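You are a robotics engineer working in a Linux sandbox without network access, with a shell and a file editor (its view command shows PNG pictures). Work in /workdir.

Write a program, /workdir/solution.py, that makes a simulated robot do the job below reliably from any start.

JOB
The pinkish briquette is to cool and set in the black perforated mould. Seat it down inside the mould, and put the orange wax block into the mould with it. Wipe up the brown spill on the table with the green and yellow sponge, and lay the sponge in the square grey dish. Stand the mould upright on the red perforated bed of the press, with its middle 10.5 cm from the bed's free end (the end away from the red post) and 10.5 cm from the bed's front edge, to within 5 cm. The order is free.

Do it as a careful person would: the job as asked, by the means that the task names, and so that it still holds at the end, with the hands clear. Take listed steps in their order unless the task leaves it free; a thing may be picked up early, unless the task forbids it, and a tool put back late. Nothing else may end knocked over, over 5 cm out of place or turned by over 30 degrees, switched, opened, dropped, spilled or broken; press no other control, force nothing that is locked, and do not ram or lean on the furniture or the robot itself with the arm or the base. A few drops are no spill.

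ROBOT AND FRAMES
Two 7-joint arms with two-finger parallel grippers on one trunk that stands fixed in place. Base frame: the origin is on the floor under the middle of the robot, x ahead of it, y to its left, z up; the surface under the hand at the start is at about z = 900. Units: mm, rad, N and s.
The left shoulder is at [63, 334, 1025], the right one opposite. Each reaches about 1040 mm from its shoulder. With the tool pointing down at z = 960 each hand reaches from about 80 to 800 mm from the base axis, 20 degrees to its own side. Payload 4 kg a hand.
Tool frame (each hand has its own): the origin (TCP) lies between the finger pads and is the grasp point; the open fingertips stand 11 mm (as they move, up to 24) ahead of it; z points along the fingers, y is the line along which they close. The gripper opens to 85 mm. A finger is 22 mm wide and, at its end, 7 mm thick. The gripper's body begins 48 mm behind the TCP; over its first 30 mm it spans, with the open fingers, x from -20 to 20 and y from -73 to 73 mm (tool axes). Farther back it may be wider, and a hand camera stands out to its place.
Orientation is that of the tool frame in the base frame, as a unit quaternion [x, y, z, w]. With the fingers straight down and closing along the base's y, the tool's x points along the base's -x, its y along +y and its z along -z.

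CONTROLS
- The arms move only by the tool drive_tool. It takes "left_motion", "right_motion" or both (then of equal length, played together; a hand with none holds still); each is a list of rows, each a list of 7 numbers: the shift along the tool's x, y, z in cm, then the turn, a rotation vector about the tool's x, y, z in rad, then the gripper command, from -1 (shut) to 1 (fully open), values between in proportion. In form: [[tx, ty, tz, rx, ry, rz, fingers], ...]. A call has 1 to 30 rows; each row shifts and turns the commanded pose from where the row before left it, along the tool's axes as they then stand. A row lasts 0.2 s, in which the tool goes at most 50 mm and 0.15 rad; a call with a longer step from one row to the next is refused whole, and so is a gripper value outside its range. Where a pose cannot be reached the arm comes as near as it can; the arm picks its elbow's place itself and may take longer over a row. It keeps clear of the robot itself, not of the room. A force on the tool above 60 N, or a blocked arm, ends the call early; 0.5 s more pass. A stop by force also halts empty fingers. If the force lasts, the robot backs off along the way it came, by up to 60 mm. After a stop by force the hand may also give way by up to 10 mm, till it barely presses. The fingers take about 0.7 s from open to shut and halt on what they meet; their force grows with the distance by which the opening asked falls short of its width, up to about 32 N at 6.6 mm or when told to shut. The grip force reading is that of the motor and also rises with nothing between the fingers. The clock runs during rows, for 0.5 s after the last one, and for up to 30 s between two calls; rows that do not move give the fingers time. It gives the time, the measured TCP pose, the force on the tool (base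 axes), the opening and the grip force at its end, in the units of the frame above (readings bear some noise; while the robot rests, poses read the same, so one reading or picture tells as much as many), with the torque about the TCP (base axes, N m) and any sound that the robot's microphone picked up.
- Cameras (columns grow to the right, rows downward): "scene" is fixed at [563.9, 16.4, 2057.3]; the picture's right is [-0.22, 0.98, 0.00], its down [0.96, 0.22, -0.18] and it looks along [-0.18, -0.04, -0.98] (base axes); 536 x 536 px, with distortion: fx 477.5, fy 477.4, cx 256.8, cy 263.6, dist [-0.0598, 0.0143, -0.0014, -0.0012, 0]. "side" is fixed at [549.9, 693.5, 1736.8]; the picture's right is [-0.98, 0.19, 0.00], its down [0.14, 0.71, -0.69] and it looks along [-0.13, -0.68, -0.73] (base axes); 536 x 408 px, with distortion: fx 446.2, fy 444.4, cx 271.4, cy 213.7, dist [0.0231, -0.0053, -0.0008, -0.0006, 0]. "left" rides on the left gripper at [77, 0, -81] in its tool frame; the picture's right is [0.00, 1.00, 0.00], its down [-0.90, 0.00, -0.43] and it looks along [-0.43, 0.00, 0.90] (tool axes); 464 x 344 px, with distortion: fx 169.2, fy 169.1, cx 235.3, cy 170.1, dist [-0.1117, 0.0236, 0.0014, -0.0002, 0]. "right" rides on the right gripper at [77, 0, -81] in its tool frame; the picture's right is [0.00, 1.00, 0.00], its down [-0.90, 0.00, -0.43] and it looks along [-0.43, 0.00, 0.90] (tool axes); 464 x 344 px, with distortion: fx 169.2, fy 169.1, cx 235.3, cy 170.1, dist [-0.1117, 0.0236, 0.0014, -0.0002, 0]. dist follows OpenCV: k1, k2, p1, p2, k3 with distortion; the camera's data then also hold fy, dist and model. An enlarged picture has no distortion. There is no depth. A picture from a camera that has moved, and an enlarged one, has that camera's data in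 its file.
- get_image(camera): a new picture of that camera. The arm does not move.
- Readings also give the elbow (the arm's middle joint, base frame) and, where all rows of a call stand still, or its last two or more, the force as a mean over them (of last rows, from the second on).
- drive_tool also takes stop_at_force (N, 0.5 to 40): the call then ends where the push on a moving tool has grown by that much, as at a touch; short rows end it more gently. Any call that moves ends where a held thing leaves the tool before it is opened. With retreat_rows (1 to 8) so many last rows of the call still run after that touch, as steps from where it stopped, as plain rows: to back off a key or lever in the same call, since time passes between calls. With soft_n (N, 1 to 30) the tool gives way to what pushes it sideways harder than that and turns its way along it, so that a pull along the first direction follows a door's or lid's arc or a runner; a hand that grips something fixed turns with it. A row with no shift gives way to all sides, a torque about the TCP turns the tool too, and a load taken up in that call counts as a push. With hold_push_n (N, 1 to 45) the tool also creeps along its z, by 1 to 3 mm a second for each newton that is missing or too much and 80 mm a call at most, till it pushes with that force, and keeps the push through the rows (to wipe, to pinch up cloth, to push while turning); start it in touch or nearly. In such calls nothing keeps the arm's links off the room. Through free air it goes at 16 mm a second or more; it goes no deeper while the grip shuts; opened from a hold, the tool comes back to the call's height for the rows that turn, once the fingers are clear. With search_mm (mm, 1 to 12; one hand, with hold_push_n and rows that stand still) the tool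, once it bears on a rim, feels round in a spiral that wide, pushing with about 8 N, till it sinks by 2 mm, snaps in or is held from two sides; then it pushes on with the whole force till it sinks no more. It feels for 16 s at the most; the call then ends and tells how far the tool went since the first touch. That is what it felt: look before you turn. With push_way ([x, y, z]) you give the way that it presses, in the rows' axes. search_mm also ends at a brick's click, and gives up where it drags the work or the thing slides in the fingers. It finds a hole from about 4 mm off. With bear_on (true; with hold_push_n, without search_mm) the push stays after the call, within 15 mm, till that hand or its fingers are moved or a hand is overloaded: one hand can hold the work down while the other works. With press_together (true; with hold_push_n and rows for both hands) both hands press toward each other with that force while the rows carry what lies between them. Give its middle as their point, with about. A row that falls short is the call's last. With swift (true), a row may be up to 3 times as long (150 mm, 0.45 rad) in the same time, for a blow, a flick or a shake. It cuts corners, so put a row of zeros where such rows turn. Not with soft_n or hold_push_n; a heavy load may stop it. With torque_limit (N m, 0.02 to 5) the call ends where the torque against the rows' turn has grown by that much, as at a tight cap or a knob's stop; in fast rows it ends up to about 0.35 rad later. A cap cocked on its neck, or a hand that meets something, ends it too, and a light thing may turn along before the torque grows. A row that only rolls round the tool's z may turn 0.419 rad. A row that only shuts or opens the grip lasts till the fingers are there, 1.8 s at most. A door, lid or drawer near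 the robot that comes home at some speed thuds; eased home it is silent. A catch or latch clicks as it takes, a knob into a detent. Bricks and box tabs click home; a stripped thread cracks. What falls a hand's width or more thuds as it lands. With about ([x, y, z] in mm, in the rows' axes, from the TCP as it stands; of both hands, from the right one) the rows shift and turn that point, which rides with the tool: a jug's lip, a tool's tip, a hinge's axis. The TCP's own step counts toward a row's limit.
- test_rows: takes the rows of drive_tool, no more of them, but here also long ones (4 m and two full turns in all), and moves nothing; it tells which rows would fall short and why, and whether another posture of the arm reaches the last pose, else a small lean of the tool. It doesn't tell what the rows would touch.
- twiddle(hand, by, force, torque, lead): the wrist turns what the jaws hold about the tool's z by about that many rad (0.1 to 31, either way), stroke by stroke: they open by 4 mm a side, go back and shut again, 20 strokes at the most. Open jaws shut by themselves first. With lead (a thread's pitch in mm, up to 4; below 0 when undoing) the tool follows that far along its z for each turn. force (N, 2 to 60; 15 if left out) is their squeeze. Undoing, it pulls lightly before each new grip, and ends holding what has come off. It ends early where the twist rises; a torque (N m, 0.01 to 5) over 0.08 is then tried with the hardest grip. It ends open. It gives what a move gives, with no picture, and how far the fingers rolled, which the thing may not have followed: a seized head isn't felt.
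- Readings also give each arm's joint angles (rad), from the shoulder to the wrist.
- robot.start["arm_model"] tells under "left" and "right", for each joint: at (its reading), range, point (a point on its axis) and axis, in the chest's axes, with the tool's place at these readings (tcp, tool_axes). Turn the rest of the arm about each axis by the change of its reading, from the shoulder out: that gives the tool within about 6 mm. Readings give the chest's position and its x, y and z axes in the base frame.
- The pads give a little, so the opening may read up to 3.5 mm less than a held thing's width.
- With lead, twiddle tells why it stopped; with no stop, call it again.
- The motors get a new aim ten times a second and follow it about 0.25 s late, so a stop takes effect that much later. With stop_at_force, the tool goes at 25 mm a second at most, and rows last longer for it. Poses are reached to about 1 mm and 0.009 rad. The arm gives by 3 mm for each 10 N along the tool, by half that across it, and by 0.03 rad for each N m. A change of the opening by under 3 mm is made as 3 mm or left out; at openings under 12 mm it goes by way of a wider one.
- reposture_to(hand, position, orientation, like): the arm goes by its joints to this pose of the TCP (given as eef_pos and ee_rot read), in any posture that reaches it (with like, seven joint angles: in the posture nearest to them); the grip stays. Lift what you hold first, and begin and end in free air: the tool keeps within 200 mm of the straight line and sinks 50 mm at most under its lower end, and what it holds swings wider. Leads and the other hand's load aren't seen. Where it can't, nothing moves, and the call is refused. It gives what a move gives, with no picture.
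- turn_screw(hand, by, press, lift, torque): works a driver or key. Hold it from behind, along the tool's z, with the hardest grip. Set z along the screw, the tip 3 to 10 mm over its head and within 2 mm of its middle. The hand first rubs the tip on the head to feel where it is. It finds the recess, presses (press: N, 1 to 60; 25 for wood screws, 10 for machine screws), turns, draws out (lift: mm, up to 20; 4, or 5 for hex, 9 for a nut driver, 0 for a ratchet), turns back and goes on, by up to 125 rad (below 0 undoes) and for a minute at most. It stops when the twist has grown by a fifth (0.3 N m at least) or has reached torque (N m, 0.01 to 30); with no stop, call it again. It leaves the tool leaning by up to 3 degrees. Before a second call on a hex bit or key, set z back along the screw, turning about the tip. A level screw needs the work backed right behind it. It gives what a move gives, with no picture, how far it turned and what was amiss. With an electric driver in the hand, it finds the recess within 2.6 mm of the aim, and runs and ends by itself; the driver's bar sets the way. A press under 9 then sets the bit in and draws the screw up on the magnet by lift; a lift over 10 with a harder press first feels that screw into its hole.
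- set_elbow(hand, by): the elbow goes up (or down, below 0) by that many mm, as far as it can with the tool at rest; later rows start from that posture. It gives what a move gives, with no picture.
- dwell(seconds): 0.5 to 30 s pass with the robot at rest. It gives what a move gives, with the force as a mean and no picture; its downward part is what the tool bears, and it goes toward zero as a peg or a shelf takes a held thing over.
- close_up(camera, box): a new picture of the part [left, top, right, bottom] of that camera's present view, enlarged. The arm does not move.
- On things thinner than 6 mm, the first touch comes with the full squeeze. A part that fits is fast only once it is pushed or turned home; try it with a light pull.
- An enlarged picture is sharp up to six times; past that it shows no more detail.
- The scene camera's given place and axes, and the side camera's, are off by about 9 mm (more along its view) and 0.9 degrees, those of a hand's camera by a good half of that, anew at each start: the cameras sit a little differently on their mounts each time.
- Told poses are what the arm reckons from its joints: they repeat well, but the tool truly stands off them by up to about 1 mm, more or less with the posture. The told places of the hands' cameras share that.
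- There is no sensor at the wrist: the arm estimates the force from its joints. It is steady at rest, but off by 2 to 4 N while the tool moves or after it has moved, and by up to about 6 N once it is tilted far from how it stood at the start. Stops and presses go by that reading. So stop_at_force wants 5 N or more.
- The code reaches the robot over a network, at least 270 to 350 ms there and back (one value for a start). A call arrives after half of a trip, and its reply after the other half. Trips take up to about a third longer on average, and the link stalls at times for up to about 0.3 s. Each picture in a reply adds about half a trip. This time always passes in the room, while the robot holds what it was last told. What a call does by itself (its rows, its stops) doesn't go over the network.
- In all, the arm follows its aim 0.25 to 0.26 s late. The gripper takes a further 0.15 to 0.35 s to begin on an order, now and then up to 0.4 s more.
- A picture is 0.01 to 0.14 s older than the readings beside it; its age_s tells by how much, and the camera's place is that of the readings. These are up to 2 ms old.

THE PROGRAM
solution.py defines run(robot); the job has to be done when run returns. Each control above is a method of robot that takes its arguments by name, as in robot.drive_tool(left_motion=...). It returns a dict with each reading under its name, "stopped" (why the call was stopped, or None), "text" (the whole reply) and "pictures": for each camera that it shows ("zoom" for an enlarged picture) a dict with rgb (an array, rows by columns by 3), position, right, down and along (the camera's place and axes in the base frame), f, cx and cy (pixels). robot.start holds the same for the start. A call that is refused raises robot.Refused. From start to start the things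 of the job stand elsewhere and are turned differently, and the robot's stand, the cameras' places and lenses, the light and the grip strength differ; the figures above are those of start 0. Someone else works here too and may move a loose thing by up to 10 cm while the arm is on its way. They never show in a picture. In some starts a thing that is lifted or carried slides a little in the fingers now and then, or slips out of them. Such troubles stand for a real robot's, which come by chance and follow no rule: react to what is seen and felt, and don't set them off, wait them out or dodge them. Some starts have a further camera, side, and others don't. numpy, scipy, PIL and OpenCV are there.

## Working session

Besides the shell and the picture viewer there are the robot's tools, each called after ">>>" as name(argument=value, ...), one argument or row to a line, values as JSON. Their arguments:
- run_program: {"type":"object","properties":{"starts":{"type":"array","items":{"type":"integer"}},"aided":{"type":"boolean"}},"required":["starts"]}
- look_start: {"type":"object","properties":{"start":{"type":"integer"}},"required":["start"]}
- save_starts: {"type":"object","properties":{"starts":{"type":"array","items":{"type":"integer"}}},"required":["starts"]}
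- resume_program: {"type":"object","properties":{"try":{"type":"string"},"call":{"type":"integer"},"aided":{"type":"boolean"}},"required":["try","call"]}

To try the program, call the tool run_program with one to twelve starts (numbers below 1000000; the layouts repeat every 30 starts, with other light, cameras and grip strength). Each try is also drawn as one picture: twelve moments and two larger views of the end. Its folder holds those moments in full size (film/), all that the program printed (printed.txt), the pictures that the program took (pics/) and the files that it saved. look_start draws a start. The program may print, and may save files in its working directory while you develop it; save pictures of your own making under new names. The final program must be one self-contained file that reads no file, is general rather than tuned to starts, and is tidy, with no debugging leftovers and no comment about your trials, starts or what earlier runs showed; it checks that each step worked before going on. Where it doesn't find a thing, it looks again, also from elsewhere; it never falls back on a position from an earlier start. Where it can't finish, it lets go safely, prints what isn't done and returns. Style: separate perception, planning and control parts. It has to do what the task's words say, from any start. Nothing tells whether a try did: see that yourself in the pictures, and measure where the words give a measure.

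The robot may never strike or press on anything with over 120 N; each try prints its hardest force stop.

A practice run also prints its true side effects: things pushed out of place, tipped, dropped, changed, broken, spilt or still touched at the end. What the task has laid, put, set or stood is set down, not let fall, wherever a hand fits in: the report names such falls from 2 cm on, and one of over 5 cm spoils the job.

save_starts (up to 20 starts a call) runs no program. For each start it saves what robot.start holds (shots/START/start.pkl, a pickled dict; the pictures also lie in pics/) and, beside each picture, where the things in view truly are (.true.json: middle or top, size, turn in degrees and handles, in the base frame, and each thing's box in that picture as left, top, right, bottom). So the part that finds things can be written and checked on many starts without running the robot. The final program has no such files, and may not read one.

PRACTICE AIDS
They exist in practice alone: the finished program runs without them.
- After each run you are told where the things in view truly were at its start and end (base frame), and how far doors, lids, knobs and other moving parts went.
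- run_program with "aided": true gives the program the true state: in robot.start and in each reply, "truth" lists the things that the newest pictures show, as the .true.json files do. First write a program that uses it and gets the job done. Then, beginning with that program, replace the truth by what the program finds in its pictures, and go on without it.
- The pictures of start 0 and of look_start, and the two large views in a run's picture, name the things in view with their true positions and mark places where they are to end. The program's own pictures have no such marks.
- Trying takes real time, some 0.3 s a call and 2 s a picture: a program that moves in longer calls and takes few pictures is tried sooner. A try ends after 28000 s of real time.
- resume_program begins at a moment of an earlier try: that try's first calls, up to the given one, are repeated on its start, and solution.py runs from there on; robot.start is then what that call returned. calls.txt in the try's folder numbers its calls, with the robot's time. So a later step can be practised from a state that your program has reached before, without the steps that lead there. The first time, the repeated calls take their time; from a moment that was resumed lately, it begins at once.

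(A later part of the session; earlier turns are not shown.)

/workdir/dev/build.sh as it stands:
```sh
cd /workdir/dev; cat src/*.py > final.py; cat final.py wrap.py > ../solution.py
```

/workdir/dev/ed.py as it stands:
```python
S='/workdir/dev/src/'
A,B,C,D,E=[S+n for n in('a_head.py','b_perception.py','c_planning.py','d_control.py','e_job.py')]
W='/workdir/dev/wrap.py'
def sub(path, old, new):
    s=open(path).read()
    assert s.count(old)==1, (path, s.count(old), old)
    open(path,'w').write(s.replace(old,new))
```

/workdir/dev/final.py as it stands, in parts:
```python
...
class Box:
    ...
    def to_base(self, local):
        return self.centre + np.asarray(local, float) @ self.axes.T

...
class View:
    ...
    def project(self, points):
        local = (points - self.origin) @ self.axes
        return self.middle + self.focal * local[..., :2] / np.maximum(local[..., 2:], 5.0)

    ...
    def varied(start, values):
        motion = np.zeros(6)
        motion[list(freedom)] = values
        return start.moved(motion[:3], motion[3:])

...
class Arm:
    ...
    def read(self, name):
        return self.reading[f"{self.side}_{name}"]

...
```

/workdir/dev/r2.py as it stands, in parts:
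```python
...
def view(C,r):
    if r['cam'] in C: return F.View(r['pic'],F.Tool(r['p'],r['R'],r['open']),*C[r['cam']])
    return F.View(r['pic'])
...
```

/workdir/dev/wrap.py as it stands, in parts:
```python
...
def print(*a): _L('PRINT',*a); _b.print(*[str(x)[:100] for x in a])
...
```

>>> run_program(
  starts=[77,78,79,90,91,92,93,94,107,108,109,122],
  aided=true,
)

```text
start 77: the program ran to its end; ended at 398 s after 215 calls; force stops 0; side effects: none; picture: runs/027_start77/film.png
truly, at the start (base frame, mm): wet paper briquette middle [440.0, 320.0, 928.0], turned 0.0 degrees; briquette mould middle [472.0, 87.0, 950.0], turned 177.0 degrees; wax block middle [540.0, 250.0, 911.0], turned -90.0 degrees; sponge middle [330.0, -194.0, 916.0]; clip dish middle [566.0, -414.0, 912.0], turned 21.0 degrees; press loading bed top [730.0, 155.0, 945.0], turned -90.0 degrees; briquette press ram middle [730.0, -95.0, 1092.0], slid to 0.0 (shut -2.0, open 50.0); briquette press lever middle [730.0, 90.0, 1324.0], turned to -0.0 degrees (shut 0.0, open 38.0); rubber glove middle [560.0, 513.0, 1028.0], its own corners [[597.0, 567.0, 973.0], [605.0, 469.0, 973.0], [535.0, 480.0, 952.0], [524.0, 558.0, 975.0]], 35% lying open
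truly, at the end (base frame, mm): wet paper briquette middle [723.0, 155.0, 977.0], turned -91.0 degrees; briquette mould middle [726.0, 175.0, 995.0], turned -91.0 degrees; wax block middle [725.0, 154.0, 1017.0], turned 179.0 degrees; sponge middle [564.0, -414.0, 920.0]; clip dish middle [566.0, -414.0, 912.0], turned 21.0 degrees; press loading bed top [730.0, 155.0, 945.0], turned -90.0 degrees; rubber glove middle [560.0, 513.0, 1028.0], its own corners [[597.0, 567.0, 973.0], [605.0, 469.0, 973.0], [535.0, 480.0, 952.0], [524.0, 558.0, 975.0]], 35% lying open
truly, parts that move: briquette press ram slides from -2 (shut) to 50 (open) mm: 0 at the start, 0 to 0 on the way, 0 at the end; briquette press lever turns from 0 (shut) to 38 (open) degrees: -0 at the start, -0 to -0 on the way, -0 at the end; wipes tub lid turns from 0 (shut) to 120 (open) degrees: -0 at the start, -0 to -0 on the way, -0 at the end

start 78: the program ran to its end; ended at 418 s after 221 calls; force stops 0; side effects: none; picture: runs/027_start78/film.png
truly, at the start (base frame, mm): wet paper briquette middle [390.0, 320.0, 928.0], turned 0.0 degrees; briquette mould middle [400.0, 80.0, 950.0], turned 0.0 degrees; wax block middle [490.0, 250.0, 911.0], turned -90.0 degrees; sponge middle [287.0, -329.0, 916.0]; clip dish middle [626.0, -445.0, 912.0], turned 134.0 degrees; press loading bed top [680.0, 155.0, 945.0], turned -90.0 degrees; briquette press ram middle [680.0, -95.0, 1092.0], slid to 0.0 (shut -2.0, open 50.0); briquette press lever middle [680.0, 90.0, 1324.0], turned to -0.0 degrees (shut 0.0, open 38.0); rubber glove middle [510.0, 513.0, 1028.0], its own corners [[547.0, 567.0, 973.0], [555.0, 469.0, 973.0], [485.0, 480.0, 952.0], [474.0, 558.0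, 975.0]], 35% lying open
truly, at the end (base frame, mm): wet paper briquette middle [671.0, 153.0, 977.0], turned -90.0 degrees; briquette mould middle [673.0, 173.0, 995.0], turned -90.0 degrees; wax block middle [673.0, 153.0, 1017.0], turned 180.0 degrees; sponge middle [626.0, -447.0, 920.0]; clip dish middle [626.0, -445.0, 912.0], turned 134.0 degrees; press loading bed top [680.0, 155.0, 945.0], turned -90.0 degrees; rubber glove middle [510.0, 513.0, 1028.0], its own corners [[547.0, 567.0, 973.0], [555.0, 469.0, 973.0], [485.0, 480.0, 952.0], [474.0, 558.0, 975.0]], 35% lying open; rubber glove middle [545.0, 642.0, 1026.0], its own corners [[546.0, 695.0, 979.0], [490.0, 617.0, 981.0], [545.0, 589.0, 959.0], [592.0, 654.0, 942.0]], 32% lying open; pulp wad middle [615.0, 550.0, 952.0], turned -54.0 degrees; wax marker middle [562.0, -624.0, 913.0], turned -158.0 degrees; pulp wad middle [645.0, 455.0, 952.0], turned -83.0 degrees
truly, parts that move: briquette press ram slides from -2 (shut) to 50 (open) mm: 0 at the start, 0 to 0 on the way, 0 at the end; briquette press lever turns from 0 (shut) to 38 (open) degrees: -0 at the start, -0 to -0 on the way, -0 at the end; wipes tub lid turns from 0 (shut) to 120 (open) degrees: -0 at the start, -0 to -0 on the way, -0 at the end

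start 79: the program ran to its end; ended at 387 s after 212 calls; force stops 0; side effects: none; picture: runs/027_start79/film.png
truly, at the start (base frame, mm): wet paper briquette middle [440.0, 270.0, 928.0], turned 0.0 degrees; briquette mould middle [384.0, 3.0, 950.0], turned 77.0 degrees; wax block middle [540.0, 200.0, 911.0], turned -90.0 degrees; sponge middle [425.0, -414.0, 916.0]; clip dish middle [678.0, -447.0, 912.0], turned 80.0 degrees; press loading bed top [730.0, 105.0, 945.0], turned -90.0 degrees; briquette press ram middle [730.0, -145.0, 1092.0], slid to 0.0 (shut -2.0, open 50.0); briquette press lever middle [730.0, 40.0, 1324.0], turned to -0.0 degrees (shut 0.0, open 38.0)
truly, at the end (base frame, mm): wet paper briquette middle [726.0, 123.0, 977.0], turned -90.0 degrees; briquette mould middle [725.0, 103.0, 995.0], turned 90.0 degrees; wax block middle [728.0, 122.0, 1017.0], turned -180.0 degrees; sponge middle [675.0, -448.0, 920.0]; clip dish middle [678.0, -447.0, 912.0], turned 80.0 degrees; press loading bed top [730.0, 105.0, 945.0], turned -90.0 degrees; rubber glove middle [560.0, 463.0, 1028.0], its own corners [[597.0, 517.0, 973.0], [605.0, 419.0, 973.0], [535.0, 430.0, 952.0], [524.0, 508.0, 975.0]], 35% lying open; rubber glove middle [595.0, 592.0, 1026.0], its own corners [[596.0, 645.0, 979.0], [540.0, 567.0, 981.0], [595.0, 539.0, 959.0], [642.0, 604.0, 942.0]], 32% lying open
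truly, parts that move: briquette press ram slides from -2 (shut) to 50 (open) mm: 0 at the start, 0 to 0 on the way, 0 at the end; briquette press lever turns from 0 (shut) to 38 (open) degrees: -0 at the start, -0 to -0 on the way, -0 at the end; wipes tub lid turns from 0 (shut) to 120 (open) degrees: -0 at the start, -0 to -0 on the way, -0 at the end

start 90: the program ran to its end; ended at 383 s after 212 calls; force stops 0; side effects: none; picture: runs/027_start90/film.png
truly, at the start (base frame, mm): wet paper briquette middle [287.0, 326.0, 928.0], turned -7.0 degrees; briquette mould middle [401.0, 49.0, 950.0], turned -94.0 degrees; wax block middle [490.0, 250.0, 911.0], turned -90.0 degrees; sponge middle [273.0, -99.0, 916.0]; clip dish middle [516.0, -374.0, 912.0], turned 11.0 degrees; press loading bed top [680.0, 155.0, 945.0], turned -90.0 degrees; briquette press ram middle [680.0, -95.0, 1092.0], slid to 0.0 (shut -2.0, open 50.0); briquette press lever middle [680.0, 90.0, 1324.0], turned to -0.0 degrees (shut 0.0, open 38.0); rubber glove middle [510.0, 513.0, 1028.0], its own corners [[547.0, 567.0, 973.0], [555.0, 469.0, 973.0], [485.0, 480.0, 952.0], [474.0, 558.0, 975.0]], 35% lying open
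truly, at the end (base frame, mm): wet paper briquette middle [678.0, 159.0, 977.0], turned 89.0 degrees; briquette mould middle [676.0, 175.0, 995.0], turned -91.0 degrees; wax block middle [677.0, 154.0, 1017.0], turned 179.0 degrees; sponge middle [516.0, -375.0, 920.0]; clip dish middle [516.0, -374.0, 912.0], turned 11.0 degrees; press loading bed top [680.0, 155.0, 945.0], turned -90.0 degrees; rubber glove middle [510.0, 513.0, 1028.0], its own corners [[547.0, 567.0, 973.0], [555.0, 469.0, 973.0], [485.0, 480.0, 952.0], [474.0, 558.0, 975.0]], 35% lying open; rubber glove middle [545.0, 642.0, 1026.0], its own corners [[546.0, 695.0, 979.0], [489.0, 617.0, 981.0], [545.0, 589.0, 959.0], [592.0, 654.0, 942.0]], 32% lying open; pulp wad middle [615.0, 550.0, 952.0], turned -54.0 degrees; wax marker middle [562.0, -623.0, 913.0], turned -158.0 degrees; pulp wad middle [645.0, 455.0, 952.0], turned -83.0 degrees
truly, parts that move: briquette press ram slides from -2 (shut) to 50 (open) mm: 0 at the start, 0 to 0 on the way, 0 at the end; briquette press lever turns from 0 (shut) to 38 (open) degrees: -0 at the start, -0 to -0 on the way, -0 at the end; wipes tub lid turns from 0 (shut) to 120 (open) degrees: -0 at the start, -0 to -0 on the way, -0 at the end

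start 91: the program ran to its end; ended at 391 s after 212 calls; force stops 0; side effects: none; picture: runs/027_start91/film.png
truly, at the start (base frame, mm): wet paper briquette middle [421.0, 430.0, 928.0], turned 171.0 degrees; briquette mould middle [488.0, 90.0, 950.0], turned -77.0 degrees; wax block middle [590.0, 300.0, 911.0], turned -90.0 degrees; sponge middle [452.0, -264.0, 916.0]; clip dish middle [437.0, -408.0, 912.0], turned 85.0 degrees; press loading bed top [780.0, 205.0, 945.0], turned -90.0 degrees; briquette press ram middle [780.0, -45.0, 1092.0], slid to 0.0 (shut -2.0, open 50.0)
truly, at the end (base frame, mm): wet paper briquette middle [778.0, 203.0, 977.0], turned 90.0 degrees; briquette mould middle [775.0, 224.0, 995.0], turned -90.0 degrees; wax block middle [775.0, 203.0, 1017.0], turned 179.0 degrees; sponge middle [437.0, -408.0, 920.0]; clip dish middle [437.0, -408.0, 912.0], turned 85.0 degrees; press loading bed top [780.0, 205.0, 945.0], turned -90.0 degrees; rubber glove middle [610.0, 563.0, 1028.0], its own corners [[647.0, 617.0, 973.0], [655.0, 519.0, 973.0], [585.0, 530.0, 952.0], [574.0, 608.0, 975.0]], 35% lying open
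truly, parts that move: briquette press ram slides from -2 (shut) to 50 (open) mm: 0 at the start, 0 to 0 on the way, 0 at the end; briquette press lever turns from 0 (shut) to 38 (open) degrees: -0 at the start, -0 to -0 on the way, -0 at the end

start 92: the program ran to its end; ended at 422 s after 219 calls; force stops 0; side effects: none; picture: runs/027_start92/film.png
truly, at the start (base frame, mm): wet paper briquette middle [399.0, 298.0, 928.0], turned -34.0 degrees; briquette mould middle [392.0, 73.0, 950.0], turned -1.0 degrees; wax block middle [590.0, 250.0, 911.0], turned -90.0 degrees; sponge middle [565.0, -248.0, 916.0]; clip dish middle [489.0, -498.0, 912.0], turned -120.0 degrees; press loading bed top [780.0, 155.0, 945.0], turned -90.0 degrees; briquette press lever middle [780.0, 90.0, 1324.0], turned to -0.0 degrees (shut 0.0, open 38.0)
truly, at the end (base frame, mm): wet paper briquette middle [777.0, 177.0, 977.0], turned -89.0 degrees; briquette mould middle [778.0, 155.0, 995.0], turned 90.0 degrees; wax block middle [779.0, 177.0, 1017.0], turned -179.0 degrees; sponge middle [492.0, -499.0, 920.0]; clip dish middle [488.0, -498.0, 912.0], turned -120.0 degrees; press loading bed top [780.0, 155.0, 945.0], turned -90.0 degrees; rubber glove middle [610.0, 513.0, 1028.0], its own corners [[647.0, 567.0, 973.0], [655.0, 469.0, 973.0], [585.0, 480.0, 952.0], [574.0, 558.0, 975.0]], 35% lying open; rubber glove middle [645.0, 642.0, 1026.0], its own corners [[646.0, 695.0, 979.0], [590.0, 617.0, 981.0], [645.0, 589.0, 959.0], [692.0, 654.0, 942.0]], 32% lying open
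truly, parts that move: briquette press lever turns from 0 (shut) to 38 (open) degrees: -0 at the start, -0 to -0 on the way, -0 at the end; briquette press ram slides from -2 (shut) to 50 (open) mm: 0 at the start, 0 to 0 on the way, 0 at the end; wipes tub lid turns from 0 (shut) to 120 (open) degrees: -0 at the start, -0 to -0 on the way, -0 at the end

start 93: the program ran to its end; ended at 402 s after 219 calls; force stops 0; side effects: none; picture: runs/027_start93/film.png
truly, at the start (base frame, mm): wet paper briquette middle [328.0, 379.0, 928.0], turned 5.0 degrees; briquette mould middle [428.0, 127.0, 950.0], turned -89.0 degrees; wax block middle [540.0, 250.0, 911.0], turned -90.0 degrees; sponge middle [512.0, -272.0, 916.0]; clip dish middle [519.0, -458.0, 912.0], turned 69.0 degrees; press loading bed top [730.0, 155.0, 945.0], turned -90.0 degrees; briquette press ram middle [730.0, -95.0, 1092.0], slid to 0.0 (shut -2.0, open 50.0); briquette press lever middle [730.0, 90.0, 1324.0], turned to -0.0 degrees (shut 0.0, open 38.0)
truly, at the end (base frame, mm): wet paper briquette middle [725.0, 150.0, 977.0], turned 90.0 degrees; briquette mould middle [725.0, 173.0, 995.0], turned -90.0 degrees; wax block middle [726.0, 153.0, 1017.0], turned 180.0 degrees; sponge middle [517.0, -459.0, 920.0]; clip dish middle [519.0, -458.0, 912.0], turned 69.0 degrees; press loading bed top [730.0, 155.0, 945.0], turned -90.0 degrees; rubber glove middle [560.0, 513.0, 1028.0], its own corners [[597.0, 567.0, 973.0], [605.0, 469.0, 973.0], [535.0, 480.0, 952.0], [524.0, 558.0, 975.0]], 35% lying open; rubber glove middle [595.0, 642.0, 1026.0], its own corners [[596.0, 695.0, 979.0], [540.0, 617.0, 981.0], [595.0, 589.0, 959.0], [642.0,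 654.0, 942.0]], 32% lying open
truly, parts that move: briquette press ram slides from -2 (shut) to 50 (open) mm: 0 at the start, 0 to 0 on the way, 0 at the end; briquette press lever turns from 0 (shut) to 38 (open) degrees: -0 at the start, -0 to -0 on the way, -0 at the end; wipes tub lid turns from 0 (shut) to 120 (open) degrees: -0 at the start, -0 to -0 on the way, -0 at the end

start 94: the program ran to its end; ended at 414 s after 228 calls; force stops 0; side effects: none; picture: runs/027_start94/film.png
truly, at the start (base frame, mm): wet paper briquette middle [367.0, 249.0, 928.0], turned 165.0 degrees; briquette mould middle [455.0, 27.0, 950.0], turned 97.0 degrees; wax block middle [540.0, 200.0, 911.0], turned -90.0 degrees; sponge middle [381.0, -336.0, 916.0]; clip dish middle [712.0, -401.0, 912.0], turned 31.0 degrees; press loading bed top [730.0, 105.0, 945.0], turned -90.0 degrees; briquette press lever middle [730.0, 40.0, 1324.0], turned to -0.0 degrees (shut 0.0, open 38.0); briquette press ram middle [730.0, -145.0, 1092.0], slid to 0.0 (shut -2.0, open 50.0); rubber glove middle [560.0, 463.0, 1028.0], its own corners [[597.0, 517.0, 973.0], [605.0, 419.0, 973.0], [535.0, 430.0, 952.0], [524.0, 508.0, 975.0]], 35% lying open
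truly, at the end (base frame, mm): wet paper briquette middle [727.0, 119.0, 977.0], turned 90.0 degrees; briquette mould middle [725.0, 102.0, 995.0], turned 90.0 degrees; wax block middle [728.0, 122.0, 1017.0], turned -179.0 degrees; sponge middle [714.0, -400.0, 920.0]; clip dish middle [711.0, -402.0, 912.0], turned 31.0 degrees; press loading bed top [730.0, 105.0, 945.0], turned -90.0 degrees; rubber glove middle [560.0, 463.0, 1028.0], its own corners [[597.0, 517.0, 973.0], [605.0, 419.0, 973.0], [535.0, 430.0, 952.0], [524.0, 508.0, 975.0]], 35% lying open; rubber glove middle [595.0, 592.0, 1026.0], its own corners [[596.0, 645.0, 979.0], [539.0, 567.0, 981.0], [595.0, 539.0, 959.0], [642.0, 604.0, 942.0]], 32% lying open
truly, parts that move: briquette press lever turns from 0 (shut) to 38 (open) degrees: -0 at the start, -0 to -0 on the way, -0 at the end; briquette press ram slides from -2 (shut) to 50 (open) mm: 0 at the start, 0 to 0 on the way, 0 at the end; wipes tub lid turns from 0 (shut) to 120 (open) degrees: -0 at the start, -0 to -0 on the way, -0 at the end

start 107: the program ran to its end; ended at 396 s after 215 calls; force stops 0; side effects: none; picture: runs/027_start107/film.png
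truly, at the start (base frame, mm): wet paper briquette middle [440.0, 320.0, 928.0], turned 0.0 degrees; briquette mould middle [472.0, 87.0, 950.0], turned 177.0 degrees; wax block middle [540.0, 250.0, 911.0], turned -90.0 degrees; sponge middle [330.0, -194.0, 916.0]; clip dish middle [566.0, -414.0, 912.0], turned 21.0 degrees; press loading bed top [730.0, 155.0, 945.0], turned -90.0 degrees; briquette press ram middle [730.0, -95.0, 1092.0], slid to 0.0 (shut -2.0, open 50.0); briquette press lever middle [730.0, 90.0, 1324.0], turned to -0.0 degrees (shut 0.0, open 38.0); rubber glove middle [560.0, 513.0, 1028.0], its own corners [[597.0, 567.0, 973.0], [605.0, 469.0, 973.0], [535.0, 480.0, 952.0], [524.0, 558.0, 975.0]], 35% lying open
truly, at the end (base frame, mm): wet paper briquette middle [724.0, 152.0, 977.0], turned -90.0 degrees; briquette mould middle [725.0, 173.0, 995.0], turned -90.0 degrees; wax block middle [724.0, 153.0, 1017.0], turned -180.0 degrees; sponge middle [565.0, -415.0, 920.0]; clip dish middle [566.0, -414.0, 912.0], turned 21.0 degrees; press loading bed top [730.0, 155.0, 945.0], turned -90.0 degrees; rubber glove middle [560.0, 513.0, 1028.0], its own corners [[597.0, 567.0, 973.0], [605.0, 469.0, 973.0], [535.0, 480.0, 952.0], [524.0, 558.0, 975.0]], 35% lying open; rubber glove middle [595.0, 642.0, 1026.0], its own corners [[596.0, 695.0, 979.0], [540.0, 617.0, 981.0], [595.0, 589.0, 959.0], [642.0, 654.0, 942.0]], 32% lying open
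truly, parts that move: briquette press ram slides from -2 (shut) to 50 (open) mm: 0 at the start, 0 to 0 on the way, 0 at the end; briquette press lever turns from 0 (shut) to 38 (open) degrees: -0 at the start, -0 to -0 on the way, -0 at the end; wipes tub lid turns from 0 (shut) to 120 (open) degrees: -0 at the start, -0 to -0 on the way, -0 at the end

start 108: the program ran to its end; ended at 455 s after 232 calls; force stops 0; side effects: none; picture: runs/027_start108/film.png
truly, at the start (base frame, mm): wet paper briquette middle [390.0, 320.0, 928.0], turned 0.0 degrees; briquette mould middle [400.0, 80.0, 950.0], turned 0.0 degrees; wax block middle [490.0, 250.0, 911.0], turned -90.0 degrees; sponge middle [287.0, -329.0, 916.0]; clip dish middle [626.0, -445.0, 912.0], turned 134.0 degrees; press loading bed top [680.0, 155.0, 945.0], turned -90.0 degrees; briquette press lever middle [680.0, 90.0, 1324.0], turned to -0.0 degrees (shut 0.0, open 38.0); briquette press ram middle [680.0, -95.0, 1092.0], slid to 0.0 (shut -2.0, open 50.0)
truly, at the end (base frame, mm): wet paper briquette middle [678.0, 170.0, 977.0], turned -91.0 degrees; briquette mould middle [678.0, 153.0, 995.0], turned 90.0 degrees; wax block middle [682.0, 172.0, 1017.0], turned 179.0 degrees; sponge middle [625.0, -447.0, 920.0]; clip dish middle [626.0, -445.0, 912.0], turned 134.0 degrees; press loading bed top [680.0, 155.0, 945.0], turned -90.0 degrees; rubber glove middle [510.0, 513.0, 1028.0], its own corners [[547.0, 567.0, 973.0], [555.0, 469.0, 973.0], [485.0, 480.0, 952.0], [474.0, 558.0, 975.0]], 35% lying open; rubber glove middle [545.0, 642.0, 1026.0], its own corners [[546.0, 695.0, 979.0], [490.0, 617.0, 981.0], [545.0, 589.0, 959.0], [592.0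, 654.0, 942.0]], 32% lying open; pulp wad middle [615.0, 550.0, 952.0], turned -54.0 degrees; wax marker middle [562.0, -624.0, 913.0], turned -158.0 degrees; pulp wad middle [645.0, 455.0, 952.0], turned -83.0 degrees
truly, parts that move: briquette press lever turns from 0 (shut) to 38 (open) degrees: -0 at the start, -0 to -0 on the way, -0 at the end; briquette press ram slides from -2 (shut) to 50 (open) mm: 0 at the start, 0 to 0 on the way, 0 at the end; wipes tub lid turns from 0 (shut) to 120 (open) degrees: -0 at the start, -0 to -0 on the way, -0 at the end

start 109: the program ran to its end; ended at 415 s after 216 calls; force stops 0; side effects: none; picture: runs/027_start109/film.png
truly, at the start (base frame, mm): wet paper briquette middle [440.0, 270.0, 928.0], turned 0.0 degrees; briquette mould middle [384.0, 3.0, 950.0], turned 77.0 degrees; wax block middle [540.0, 200.0, 911.0], turned -90.0 degrees; sponge middle [425.0, -414.0, 916.0]; clip dish middle [678.0, -447.0, 912.0], turned 80.0 degrees; press loading bed top [730.0, 105.0, 945.0], turned -90.0 degrees; briquette press ram middle [730.0, -145.0, 1092.0], slid to 0.0 (shut -2.0, open 50.0); briquette press lever middle [730.0, 40.0, 1324.0], turned to -0.0 degrees (shut 0.0, open 38.0); rubber glove middle [560.0, 463.0, 1028.0], its own corners [[597.0, 517.0, 973.0], [605.0, 419.0, 973.0], [535.0, 430.0, 952.0], [524.0, 508.0, 975.0]], 35% lying open
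truly, at the end (base frame, mm): wet paper briquette middle [723.0, 121.0, 977.0], turned -89.0 degrees; briquette mould middle [725.0, 103.0, 995.0], turned 90.0 degrees; wax block middle [726.0, 123.0, 1017.0], turned 179.0 degrees; sponge middle [678.0, -449.0, 920.0]; clip dish middle [678.0, -447.0, 912.0], turned 80.0 degrees; press loading bed top [730.0, 105.0, 945.0], turned -90.0 degrees; rubber glove middle [560.0, 463.0, 1028.0], its own corners [[597.0, 517.0, 973.0], [605.0, 419.0, 973.0], [535.0, 430.0, 952.0], [524.0, 508.0, 975.0]], 35% lying open; rubber glove middle [595.0, 592.0, 1026.0], its own corners [[596.0, 645.0, 979.0], [540.0, 567.0, 981.0], [595.0, 539.0, 959.0], [642.0, 604.0, 942.0]], 32% lying open
truly, parts that move: briquette press ram slides from -2 (shut) to 50 (open) mm: 0 at the start, 0 to 0 on the way, 0 at the end; briquette press lever turns from 0 (shut) to 38 (open) degrees: -0 at the start, -0 to -0 on the way, -0 at the end; wipes tub lid turns from 0 (shut) to 120 (open) degrees: -0 at the start, -0 to -0 on the way, -0 at the end

start 122: the program ran to its end; ended at 389 s after 214 calls; force stops 0; side effects: none; picture: runs/027_start122/film.png
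truly, at the start (base frame, mm): wet paper briquette middle [399.0, 298.0, 928.0], turned -34.0 degrees; briquette mould middle [392.0, 73.0, 950.0], turned -1.0 degrees; wax block middle [590.0, 250.0, 911.0], turned -90.0 degrees; sponge middle [565.0, -248.0, 916.0]; clip dish middle [489.0, -498.0, 912.0], turned -120.0 degrees; press loading bed top [780.0, 155.0, 945.0], turned -90.0 degrees
truly, at the end (base frame, mm): wet paper briquette middle [777.0, 176.0, 977.0], turned -90.0 degrees; briquette mould middle [779.0, 154.0, 995.0], turned 90.0 degrees; wax block middle [780.0, 174.0, 1017.0], turned 180.0 degrees; sponge middle [486.0, -497.0, 920.0]; clip dish middle [489.0, -498.0, 912.0], turned -120.0 degrees; press loading bed top [780.0, 155.0, 945.0], turned -90.0 degrees; rubber glove middle [610.0, 513.0, 1028.0], its own corners [[647.0, 567.0, 973.0], [655.0, 469.0, 973.0], [585.0, 480.0, 952.0], [574.0, 558.0, 975.0]], 35% lying open; rubber glove middle [645.0, 642.0, 1026.0], its own corners [[646.0, 695.0, 979.0], [590.0, 617.0, 981.0], [645.0, 589.0, 959.0], [692.0, 654.0, 942.0]], 32% lying open
truly, parts that move: briquette press ram slides from -2 (shut) to 50 (open) mm: 0 at the start, 0 to 0 on the way, 0 at the end; briquette press lever turns from 0 (shut) to 38 (open) degrees: -0 at the start, -0 to -0 on the way, -0 at the end; wipes tub lid turns from 0 (shut) to 120 (open) degrees: -0 at the start, -0 to -0 on the way, -0 at the end
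```

```bash
cd /workdir; for d in runs/027_*; do echo "== $d"; cat $d/printed.txt | head -8; grep -E 'cpu|UNWIND' $d/log.txt | cut -c1-120; grep -E 'mould filling|briq filling|spill_left' $d/log.txt | awk '{printf "%s %s %s; ", $1,$2,$3}'; echo; done; grep -h '^< examine mould' runs/027_*/log.txt | cut -c1-140 | awk '{print}' | head -60
```

```text
== runs/027_start107
   #37 UNWIND left [-0.6  0.5 -1.4  1.2  0.2  1.5  0.9] None
cpu 20
briq filling 0.00; mould filling 0.96; briq filling 0.97; mould filling 1.00; spill_left 0.000 1018; spill_left 0.000 1018; 
== runs/027_start108
   #39 UNWIND left [-0.7  0.4 -1.4  1.4  0.   1.4  0.9] None
   #68 UNWIND left [ 1.4 -0.2  0.6  1.6  0.4  1.3 -0.8] None
   #212 UNWIND right [-1.6  0.7 -2.   1.4  0.5  1.6  0.6] None
cpu 20
briq filling 0.00; mould filling 0.99; briq filling 0.94; mould filling 0.95; spill_left 0.000 1011; spill_left 0.000 1011; 
== runs/027_start109
   #152 UNWIND right [-1.   0.3 -0.9  1.2 -0.   1.7  1.6] None
cpu 22
briq filling 0.00; mould filling 0.93; briq filling 0.95; mould filling 0.99; spill_left 0.000 1000; spill_left 0.000 1000; 
== runs/027_start122
   #37 UNWIND left [-0.6  0.4 -1.4  1.4  0.1  1.4  0.9] None
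cpu 20
briq filling 0.00; mould filling 0.91; briq filling 0.98; mould filling 0.98; spill_left 0.000 984; spill_left 0.000 984; 
== runs/027_start77
   #37 UNWIND left [-0.5  0.5 -1.4  1.2  0.2  1.5  0.9] None
cpu 19
briq filling 0.00; mould filling 0.97; briq filling 0.97; mould filling 1.00; spill_left 0.000 1010; spill_left 0.000 1010; 
== runs/027_start78
   #201 UNWIND right [-1.6  0.8 -2.   1.4  0.5  1.6  0.5] None
cpu 20
briq filling 0.00; mould filling 0.96; briq filling 0.98; mould filling 1.00; spill_left 0.000 1017; spill_left 0.000 1017; 
== runs/027_start79
cpu 19
briq filling 0.00; mould filling 0.98; briq filling 0.94; mould filling 0.98; spill_left 0.000 988; spill_left 0.000 988; 
== runs/027_start90
cpu 21
briq filling 0.00; mould filling 0.99; briq filling 0.97; mould filling 0.97; spill_left 0.000 954; spill_left 0.000 954; 
== runs/027_start91
   #191 UNWIND right [ 0.1  0.4 -1.1  1.2  0.7  1.6 -1.1] None
cpu 21
briq filling 0.00; mould filling 0.99; briq filling 0.95; mould filling 0.99; spill_left 0.017 859; spill_left 0.000 859; 
== runs/027_start92
   #37 UNWIND left [-0.7  0.4 -1.5  1.4  0.1  1.4  0.9] None
   #210 UNWIND left [ 1.4  0.1  1.2  1.4 -0.   1.2 -0.3] None
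cpu 22
briq filling 0.00; mould filling 0.93; briq filling 0.97; mould filling 0.97; spill_left 0.004 1007; spill_left 0.000 1007; 
== runs/027_start93
   #149 UNWIND right [-1.2  0.4 -1.5  1.4  0.1  1.5  0.9] None
cpu 19
briq filling 0.00; mould filling 1.00; briq filling 0.90; mould filling 0.99; spill_left 0.000 981; spill_left 0.000 981; 
== runs/027_start94
   #205 UNWIND right [-1.3 -0.1 -1.6  1.5  0.   1.3 -0.4] None
cpu 21
briq filling 0.00; mould filling 0.98; briq filling 0.97; mould filling 0.97; spill_left 0.000 994; spill_left 0.000 994; 
< examine mould mould [451.1  88.1 950. ] yaw -93.3 ERR [ 0. -1.  0.] -0.3 tilt 0
< examine mould mould [724.  152.3 995. ] yaw -0.1 ERR [-1.  -0.7  0. ] -0.1 tilt 0
< examine mould mould [724.  152.3 995. ] yaw -0.0 ERR [-1.  -0.7  0. ] -0.0 tilt 0
< examine mould mould [724.1 152.5 995. ] yaw -0.2 ERR [-0.9 -0.5  0. ] -0.2 tilt 0
< examine mould mould [724.  152.2 995. ] yaw 0.0 ERR [-1.  -0.8  0. ] 0.0 tilt 0
< examine mould mould [723.7 152.3 995. ] yaw -0.1 ERR [-1.3 -0.7  0. ] -0.1 tilt 0
< examine mould mould [420.5  80.4 950. ] yaw 89.8 ERR [ 0.4 -0.5  0. ] -0.2 tilt 0
< examine mould mould [680.1 173.2 995. ] yaw 179.5 ERR [-1.1  0.8  0. ] -0.5 tilt 0
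< examine mould mould [679.7 172.6 995. ] yaw 179.5 ERR [-1.7  0.4  0. ] -0.5 tilt 0
< examine mould mould [679.9 172.8 995. ] yaw 179.4 ERR [-1.9  0.2  0. ] -0.6 tilt 0
< examine mould mould [679.7 172.4 995. ] yaw 179.5 ERR [-1.7  0.6  0. ] -0.5 tilt 0
< examine mould mould [679.5 172.6 995. ] yaw 179.5 ERR [-1.5  0.4  0. ] -0.5 tilt 0
< examine mould mould [388.4  23.  950. ] yaw 167.1 ERR [ 0.2 -0.5  0. ] 0.1 tilt 0
< examine mould mould [724.  123.5 995. ] yaw 179.8 ERR [ 1.  -0.5  0. ] -0.2 tilt 0
< examine mould mould [723.7 123.3 995. ] yaw -179.9 ERR [ 1.3 -0.3  0. ] 0.1 tilt 0
< examine mould mould [723.9 123.5 995. ] yaw 179.9 ERR [ 1.1 -0.5  0. ] -0.1 tilt 0
< examine mould mould [723.7 123.3 995. ] yaw -180.0 ERR [ 1.3 -0.3  0. ] 0.0 tilt 0
< examine mould mould [723.9 123.4 995. ] yaw 179.9 ERR [ 1.1 -0.4  0. ] -0.1 tilt 0
< examine mould mould [412.6  75.6 950. ] yaw 88.9 ERR [ 3.  -0.6  0. ] -0.1 tilt 0
< examine mould mould [779.6 174.1 995. ] yaw 179.7 ERR [-0.6 -0.1  0. ] -0.3 tilt 0
< examine mould mould [779.7 174.  995. ] yaw 179.7 ERR [-0.7 -0.   0. ] -0.3 tilt 0
< examine mould mould [779.7 173.8 995. ] yaw 179.7 ERR [-0.7  0.2  0. ] -0.3 tilt 0
< examine mould mould [779.6 174.  995. ] yaw 179.8 ERR [-0.6 -0.   0. ] -0.2 tilt 0
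< examine mould mould [780. 174. 995.] yaw 179.7 ERR [-1.  0.  0.] -0.3 tilt 0
< examine mould mould [451.3  88.6 950. ] yaw -93.2 ERR [-0.5 -0.8  0. ] -0.2 tilt 0
< examine mould mould [725.3 154.3 995. ] yaw -0.5 ERR [-1.3 -0.7  0. ] 0.5 tilt 0
< examine mould mould [724.7 154.2 995. ] yaw -0.6 ERR [-0.9 -0.8  0. ] 0.4 tilt 0
< examine mould mould [724.7 154.  995. ] yaw -0.6 ERR [-0.9 -1.   0. ] 0.4 tilt 0
< examine mould mould [724.7 154.2 995. ] yaw -0.6 ERR [-0.9 -0.9  0. ] 0.4 tilt 0
< examine mould mould [725.  154.2 995. ] yaw -0.6 ERR [-0.6 -0.8  0. ] 0.4 tilt 0
< examine mould mould [419.3  79.9 950. ] yaw 90.1 ERR [-0.1  0.7  0. ] 0.1 tilt 0
< examine mould mould [672.6 152.6 995. ] yaw -0.1 ERR [-1.4 -0.4  0. ] -0.1 tilt 0
< examine mould mould [671.8 152.5 995. ] yaw 0.0 ERR [-1.2 -0.5  0. ] 0.0 tilt 0
< examine mould mould [671.7 152.4 995. ] yaw -0.0 ERR [-1.3 -0.6  0. ] -0.0 tilt 0
< examine mould mould [671.7 152.5 995. ] yaw -0.0 ERR [-1.3 -0.5  0. ] -0.0 tilt 0
< examine mould mould [671.9 152.4 995. ] yaw 0.0 ERR [-1.1 -0.6  0. ] 0.0 tilt 0
< examine mould mould [389.7  22.8 950. ] yaw 167.1 ERR [-1.2 -0.5  0. ] 0.1 tilt 0
< examine mould mould [724.8 123.3 995. ] yaw -180.0 ERR [ 0.2 -0.3  0. ] 0.0 tilt 0
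< examine mould mould [724.7 123.  995. ] yaw -179.9 ERR [0.3 0.  0. ] 0.1 tilt 0
< examine mould mould [724.8 123.1 995. ] yaw -179.9 ERR [ 0.2 -0.1  0. ] 0.1 tilt 0
< examine mould mould [724.6 122.9 995. ] yaw -179.8 ERR [0.4 0.1 0. ] 0.2 tilt 0
< examine mould mould [725.  123.1 995. ] yaw -179.9 ERR [ 0.  -0.1  0. ] 0.1 tilt 0
< examine mould mould [400.2  29.2 950. ] yaw -4.0 ERR [0.6 0.2 0. ] 0.0 tilt 0
< examine mould mould [675.5 154.1 995. ] yaw -0.4 ERR [-0.5  0.1  0. ] -0.4 tilt 0
< examine mould mould [675.3 154.7 995. ] yaw -0.9 ERR [-0.3 -0.3  0. ] 0.1 tilt 0
< examine mould mould [675.4 154.8 995. ] yaw -0.9 ERR [-0.2 -0.2  0. ] 0.1 tilt 0
< examine mould mould [675.4 155.1 995. ] yaw -1.0 ERR [-0.2  0.1  0. ] 0.0 tilt 0
< examine mould mould [675.6 155.  995. ] yaw -0.9 ERR [-0.1 -0.   0. ] 0.1 tilt 0
< examine mould mould [494.7  70.2 950. ] yaw 12.9 ERR [ 2.1 -0.8  0. ] -0.1 tilt 0
< examine mould mould [775.8 203.2 995. ] yaw -0.1 ERR [ 0.8 -0.8  0. ] -0.1 tilt 0
< examine mould mould [775.8 203.4 995. ] yaw -0.3 ERR [ 0.8 -1.6  0. ] -0.3 tilt 0
< examine mould mould [775.7 203.2 995. ] yaw -0.2 ERR [ 0.7 -1.8  0. ] -0.2 tilt 0
< examine mould mould [775.6 203.4 995. ] yaw -0.2 ERR [ 0.6 -0.6  0. ] -0.2 tilt 0
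< examine mould mould [776.1 203.3 995. ] yaw -0.2 ERR [ 1.1 -0.7  0. ] -0.2 tilt 0
< examine mould mould [411.4  75.8 950. ] yaw 89.0 ERR [3.1 0.6 0. ] 0.0 tilt 0
< examine mould mould [777.3 174.9 995. ] yaw 180.0 ERR [0.7 0.1 0. ] -0.0 tilt 0
< examine mould mould [777.4 174.7 995. ] yaw -180.0 ERR [0.6 0.3 0. ] 0.0 tilt 0
< examine mould mould [777.3 174.4 995. ] yaw -179.8 ERR [0.7 0.6 0. ] 0.2 tilt 0
< examine mould mould [777.2 174.6 995. ] yaw -179.8 ERR [0.8 0.4 0. ] 0.2 tilt 0
< examine mould mould [777.4 174.7 995. ] yaw -179.8 ERR [0.6 0.3 0. ] 0.2 tilt 0
```

View /workdir/runs/027_start108/film.png

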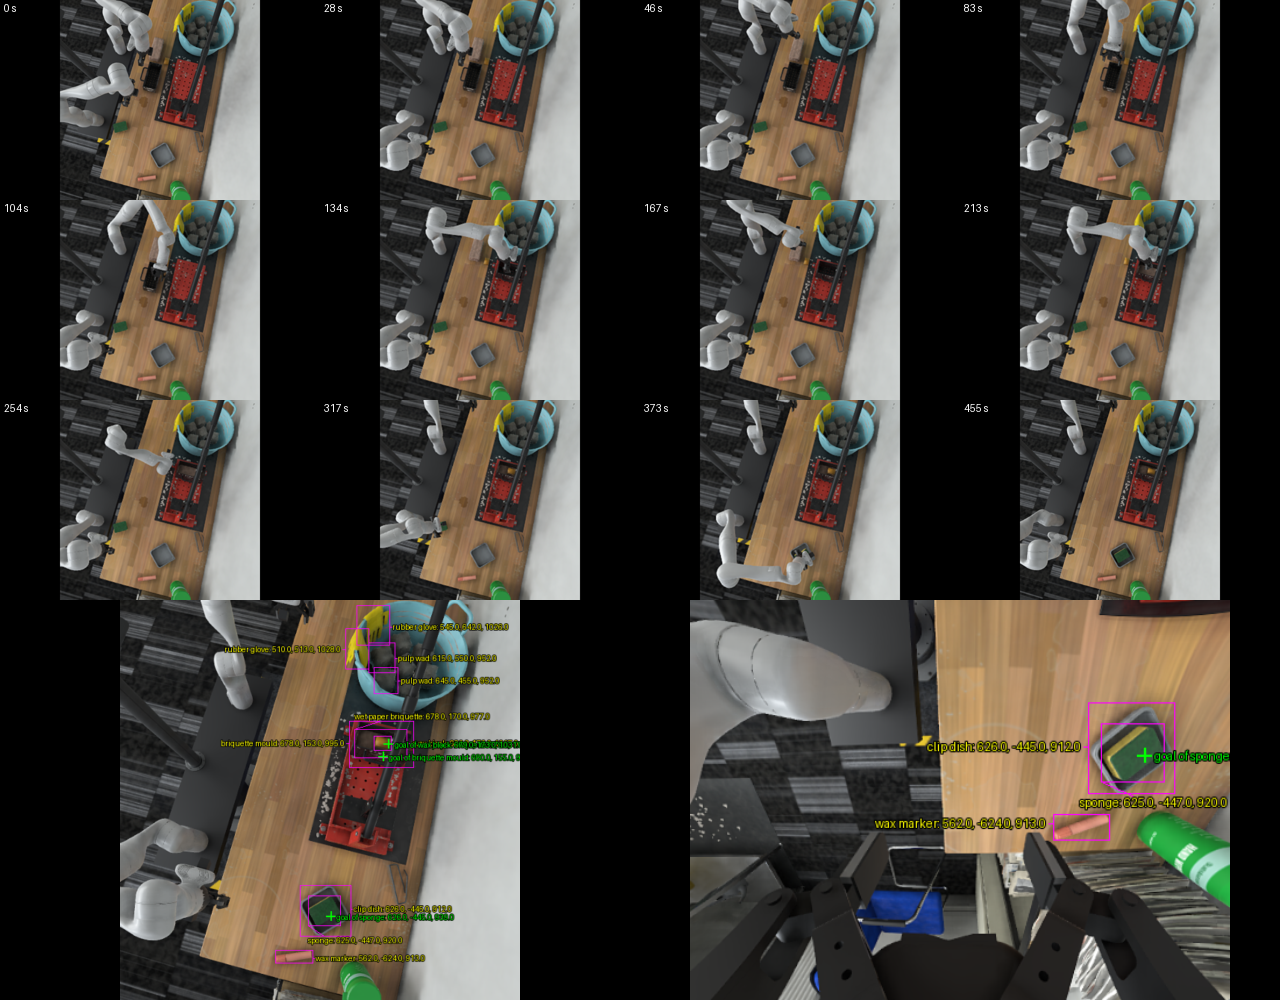

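```bash
cd /workdir; python3 - <<'E'
import ast,re,collections
src=open('dev/final.py').read()
print('long lines',[(i+1,len(l)) for i,l in enumerate(src.split('\n')) if len(l)>120])
print('trailing',[i+1 for i,l in enumerate(src.split('\n')) if l!=l.rstrip()])
t=ast.parse(src)
defs=set()
for n in ast.walk(t):
    if isinstance(n,(ast.FunctionDef,ast.ClassDef)): defs.add(n.name)
for n in t.body:
    if isinstance(n,ast.Assign):
        for x in ast.walk(n.targets[0]):
            if isinstance(x,ast.Name): defs.add(x.id)
    if isinstance(n,(ast.Import,ast.ImportFrom)):
        for a in n.names: defs.add(a.asname or a.name)
use=collections.Counter()
for n in ast.walk(t):
    if isinstance(n,ast.Name) and isinstance(n.ctx,ast.Load): use[n.id]+=1
    if isinstance(n,ast.Attribute) and isinstance(n.ctx,ast.Load): use[n.attr]+=1
print('unused',sorted(d for d in defs if not use[d]))
# unused locals/args, unused attributes
for f in ast.walk(t):
    if isinstance(f,ast.FunctionDef):
        st={x.id for x in ast.walk(f) if isinstance(x,ast.Name) and isinstance(x.ctx,ast.Store)}|{a.arg for a in f.args.args}
        ld={x.id for x in ast.walk(f) if isinstance(x,ast.Name) and isinstance(x.ctx,ast.Load)}
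        u=st-ld-{'_','self'}
        if u: print(f.name,u)
attrs={n.attr for n in ast.walk(t) if isinstance(n,ast.Attribute) and isinstance(n.ctx,ast.Store)}
print('attrs',[a for a in attrs if not use[a]])
for c in ast.walk(t):
    if isinstance(c,ast.ClassDef):
        for n in c.body:
            if isinstance(n,ast.AnnAssign) and not use[n.target.id]: print('field',c.name,n.target.id)
print(re.findall(r'.*(?:open\(|truth|start \d|trial|debug|pickle).*',src))
E
```

```text
long lines []
trailing []
unused ['__init__', 'run']
attrs []
['        trial = varied(start, values)', '        gaps = [np.sum((view.project(trial.to_base(places)) - pixels) * normals, axis=1)']
```

```bash
cd /workdir/dev; python3 - <<'E'
from ed import *
sub(B,"""        trial = varied(start, values)
        gaps = [np.sum((view.project(trial.to_base(places)) - pixels) * normals, axis=1)""","""        candidate = varied(start, values)
        gaps = [np.sum((view.project(candidate.to_base(places)) - pixels) * normals, axis=1)""")
E
cd /workdir; sh dev/build.sh; cp dev/final.py solution.py; python3 -c "import solution; print('ok')"; wc solution.py; tail -20 solution.py; md5sum solution.py
```

```text
ok
 1351  6736 60831 solution.py
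            if self.work_off(arm, inspect):
                undone.remove(part)
            self.bench.park(arm)


PRESS_PART = "the mould on the press with the briquette and the wax in it"
TABLE_PART = "the spill wiped up and the sponge in the dish"


def run(robot):
    bench, undone = Workbench(robot), {PRESS_PART, TABLE_PART}
    try:
        bench.survey()
        Job(bench).do(undone)
    except Exception as error:      # whatever went wrong, the hands must end empty and clear
        print(f"Giving up: {error}")
        for arm in bench.arms.values():
            arm.abandon()
    for part in sorted(undone):
        print(f"Not done: {part}.")
e079cab4ea75874e4090f21bcb2eb6e0  solution.py
```

>>> run_program(
  starts=[123,136],
)

```text
start 123: the program ran to its end; ended at 412 s after 218 calls; force stops 0; side effects: none; picture: runs/028_start123/film.png
truly, at the start (base frame, mm): wet paper briquette middle [328.0, 379.0, 928.0], turned 5.0 degrees; briquette mould middle [428.0, 127.0, 950.0], turned -89.0 degrees; wax block middle [540.0, 250.0, 911.0], turned -90.0 degrees; sponge middle [512.0, -272.0, 916.0]; clip dish middle [519.0, -458.0, 912.0], turned 69.0 degrees; press loading bed top [730.0, 155.0, 945.0], turned -90.0 degrees; briquette press ram middle [730.0, -95.0, 1092.0], slid to 0.0 (shut -2.0, open 50.0); briquette press lever middle [730.0, 90.0, 1324.0], turned to -0.0 degrees (shut 0.0, open 38.0); rubber glove middle [560.0, 513.0, 1028.0], its own corners [[597.0, 567.0, 973.0], [605.0, 469.0, 973.0], [535.0, 480.0, 952.0], [524.0, 558.0, 975.0]], 35% lying open
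truly, at the end (base frame, mm): wet paper briquette middle [725.0, 150.0, 977.0], turned 90.0 degrees; briquette mould middle [725.0, 174.0, 995.0], turned -90.0 degrees; wax block middle [725.0, 153.0, 1017.0], turned 180.0 degrees; sponge middle [520.0, -459.0, 920.0]; clip dish middle [519.0, -458.0, 912.0], turned 69.0 degrees; press loading bed top [730.0, 155.0, 945.0], turned -90.0 degrees; rubber glove middle [560.0, 513.0, 1028.0], its own corners [[597.0, 567.0, 973.0], [605.0, 469.0, 973.0], [535.0, 480.0, 952.0], [524.0, 558.0, 975.0]], 35% lying open
truly, parts that move: briquette press ram slides from -2 (shut) to 50 (open) mm: 0 at the start, 0 to 0 on the way, 0 at the end; briquette press lever turns from 0 (shut) to 38 (open) degrees: -0 at the start, -0 to -0 on the way, -0 at the end; wipes tub lid turns from 0 (shut) to 120 (open) degrees: -0 at the start, -0 to -0 on the way, -0 at the end

start 136: the program ran to its end; ended at 616 s after 317 calls; force stops 0; side effects: none; picture: runs/028_start136/film.png
truly, at the start (base frame, mm): wet paper briquette middle [490.0, 320.0, 928.0], turned 0.0 degrees; briquette mould middle [500.0, 80.0, 950.0], turned 0.0 degrees; wax block middle [590.0, 250.0, 911.0], turned -90.0 degrees; sponge middle [527.0, -274.0, 916.0]; clip dish middle [724.0, -367.0, 912.0], turned -57.0 degrees; press loading bed top [780.0, 155.0, 945.0], turned -90.0 degrees; briquette press lever middle [780.0, 90.0, 1324.0], turned to -0.0 degrees (shut 0.0, open 38.0); briquette press ram middle [780.0, -95.0, 1092.0], slid to 0.0 (shut -2.0, open 50.0)
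truly, at the end (base frame, mm): wet paper briquette middle [772.0, 152.0, 977.0], turned -91.0 degrees; briquette mould middle [775.0, 173.0, 995.0], turned -91.0 degrees; wax block middle [775.0, 151.0, 1017.0], turned 179.0 degrees; sponge middle [722.0, -369.0, 920.0]; clip dish middle [724.0, -367.0, 912.0], turned -57.0 degrees; rubber glove middle [610.0, 513.0, 1028.0], its own corners [[647.0, 567.0, 973.0], [655.0, 469.0, 973.0], [585.0, 480.0, 952.0], [574.0, 558.0, 975.0]], 35% lying open; rubber glove middle [645.0, 642.0, 1026.0], its own corners [[646.0, 695.0, 979.0], [590.0, 617.0, 981.0], [645.0, 589.0, 959.0], [692.0, 654.0, 942.0]], 32% lying open
truly, parts that move: briquette press lever turns from 0 (shut) to 38 (open) degrees: -0 at the start, -0 to -0 on the way, -0 at the end; briquette press ram slides from -2 (shut) to 50 (open) mm: 0 at the start, 0 to 0 on the way, 0 at the end; wipes tub lid turns from 0 (shut) to 120 (open) degrees: -0 at the start, -0 to -0 on the way, -0 at the end
Setback in 'stand the mould': the left hand fell short of its aim
Setback in 'stand the mould': the left hand fell short of its aim
Setback in 'stand the mould': the left hand fell short of its aim
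Setback in 'stand the mould': the left hand fell short of its aim
Setback in 'stand the mould': the left hand fell short of its aim
```

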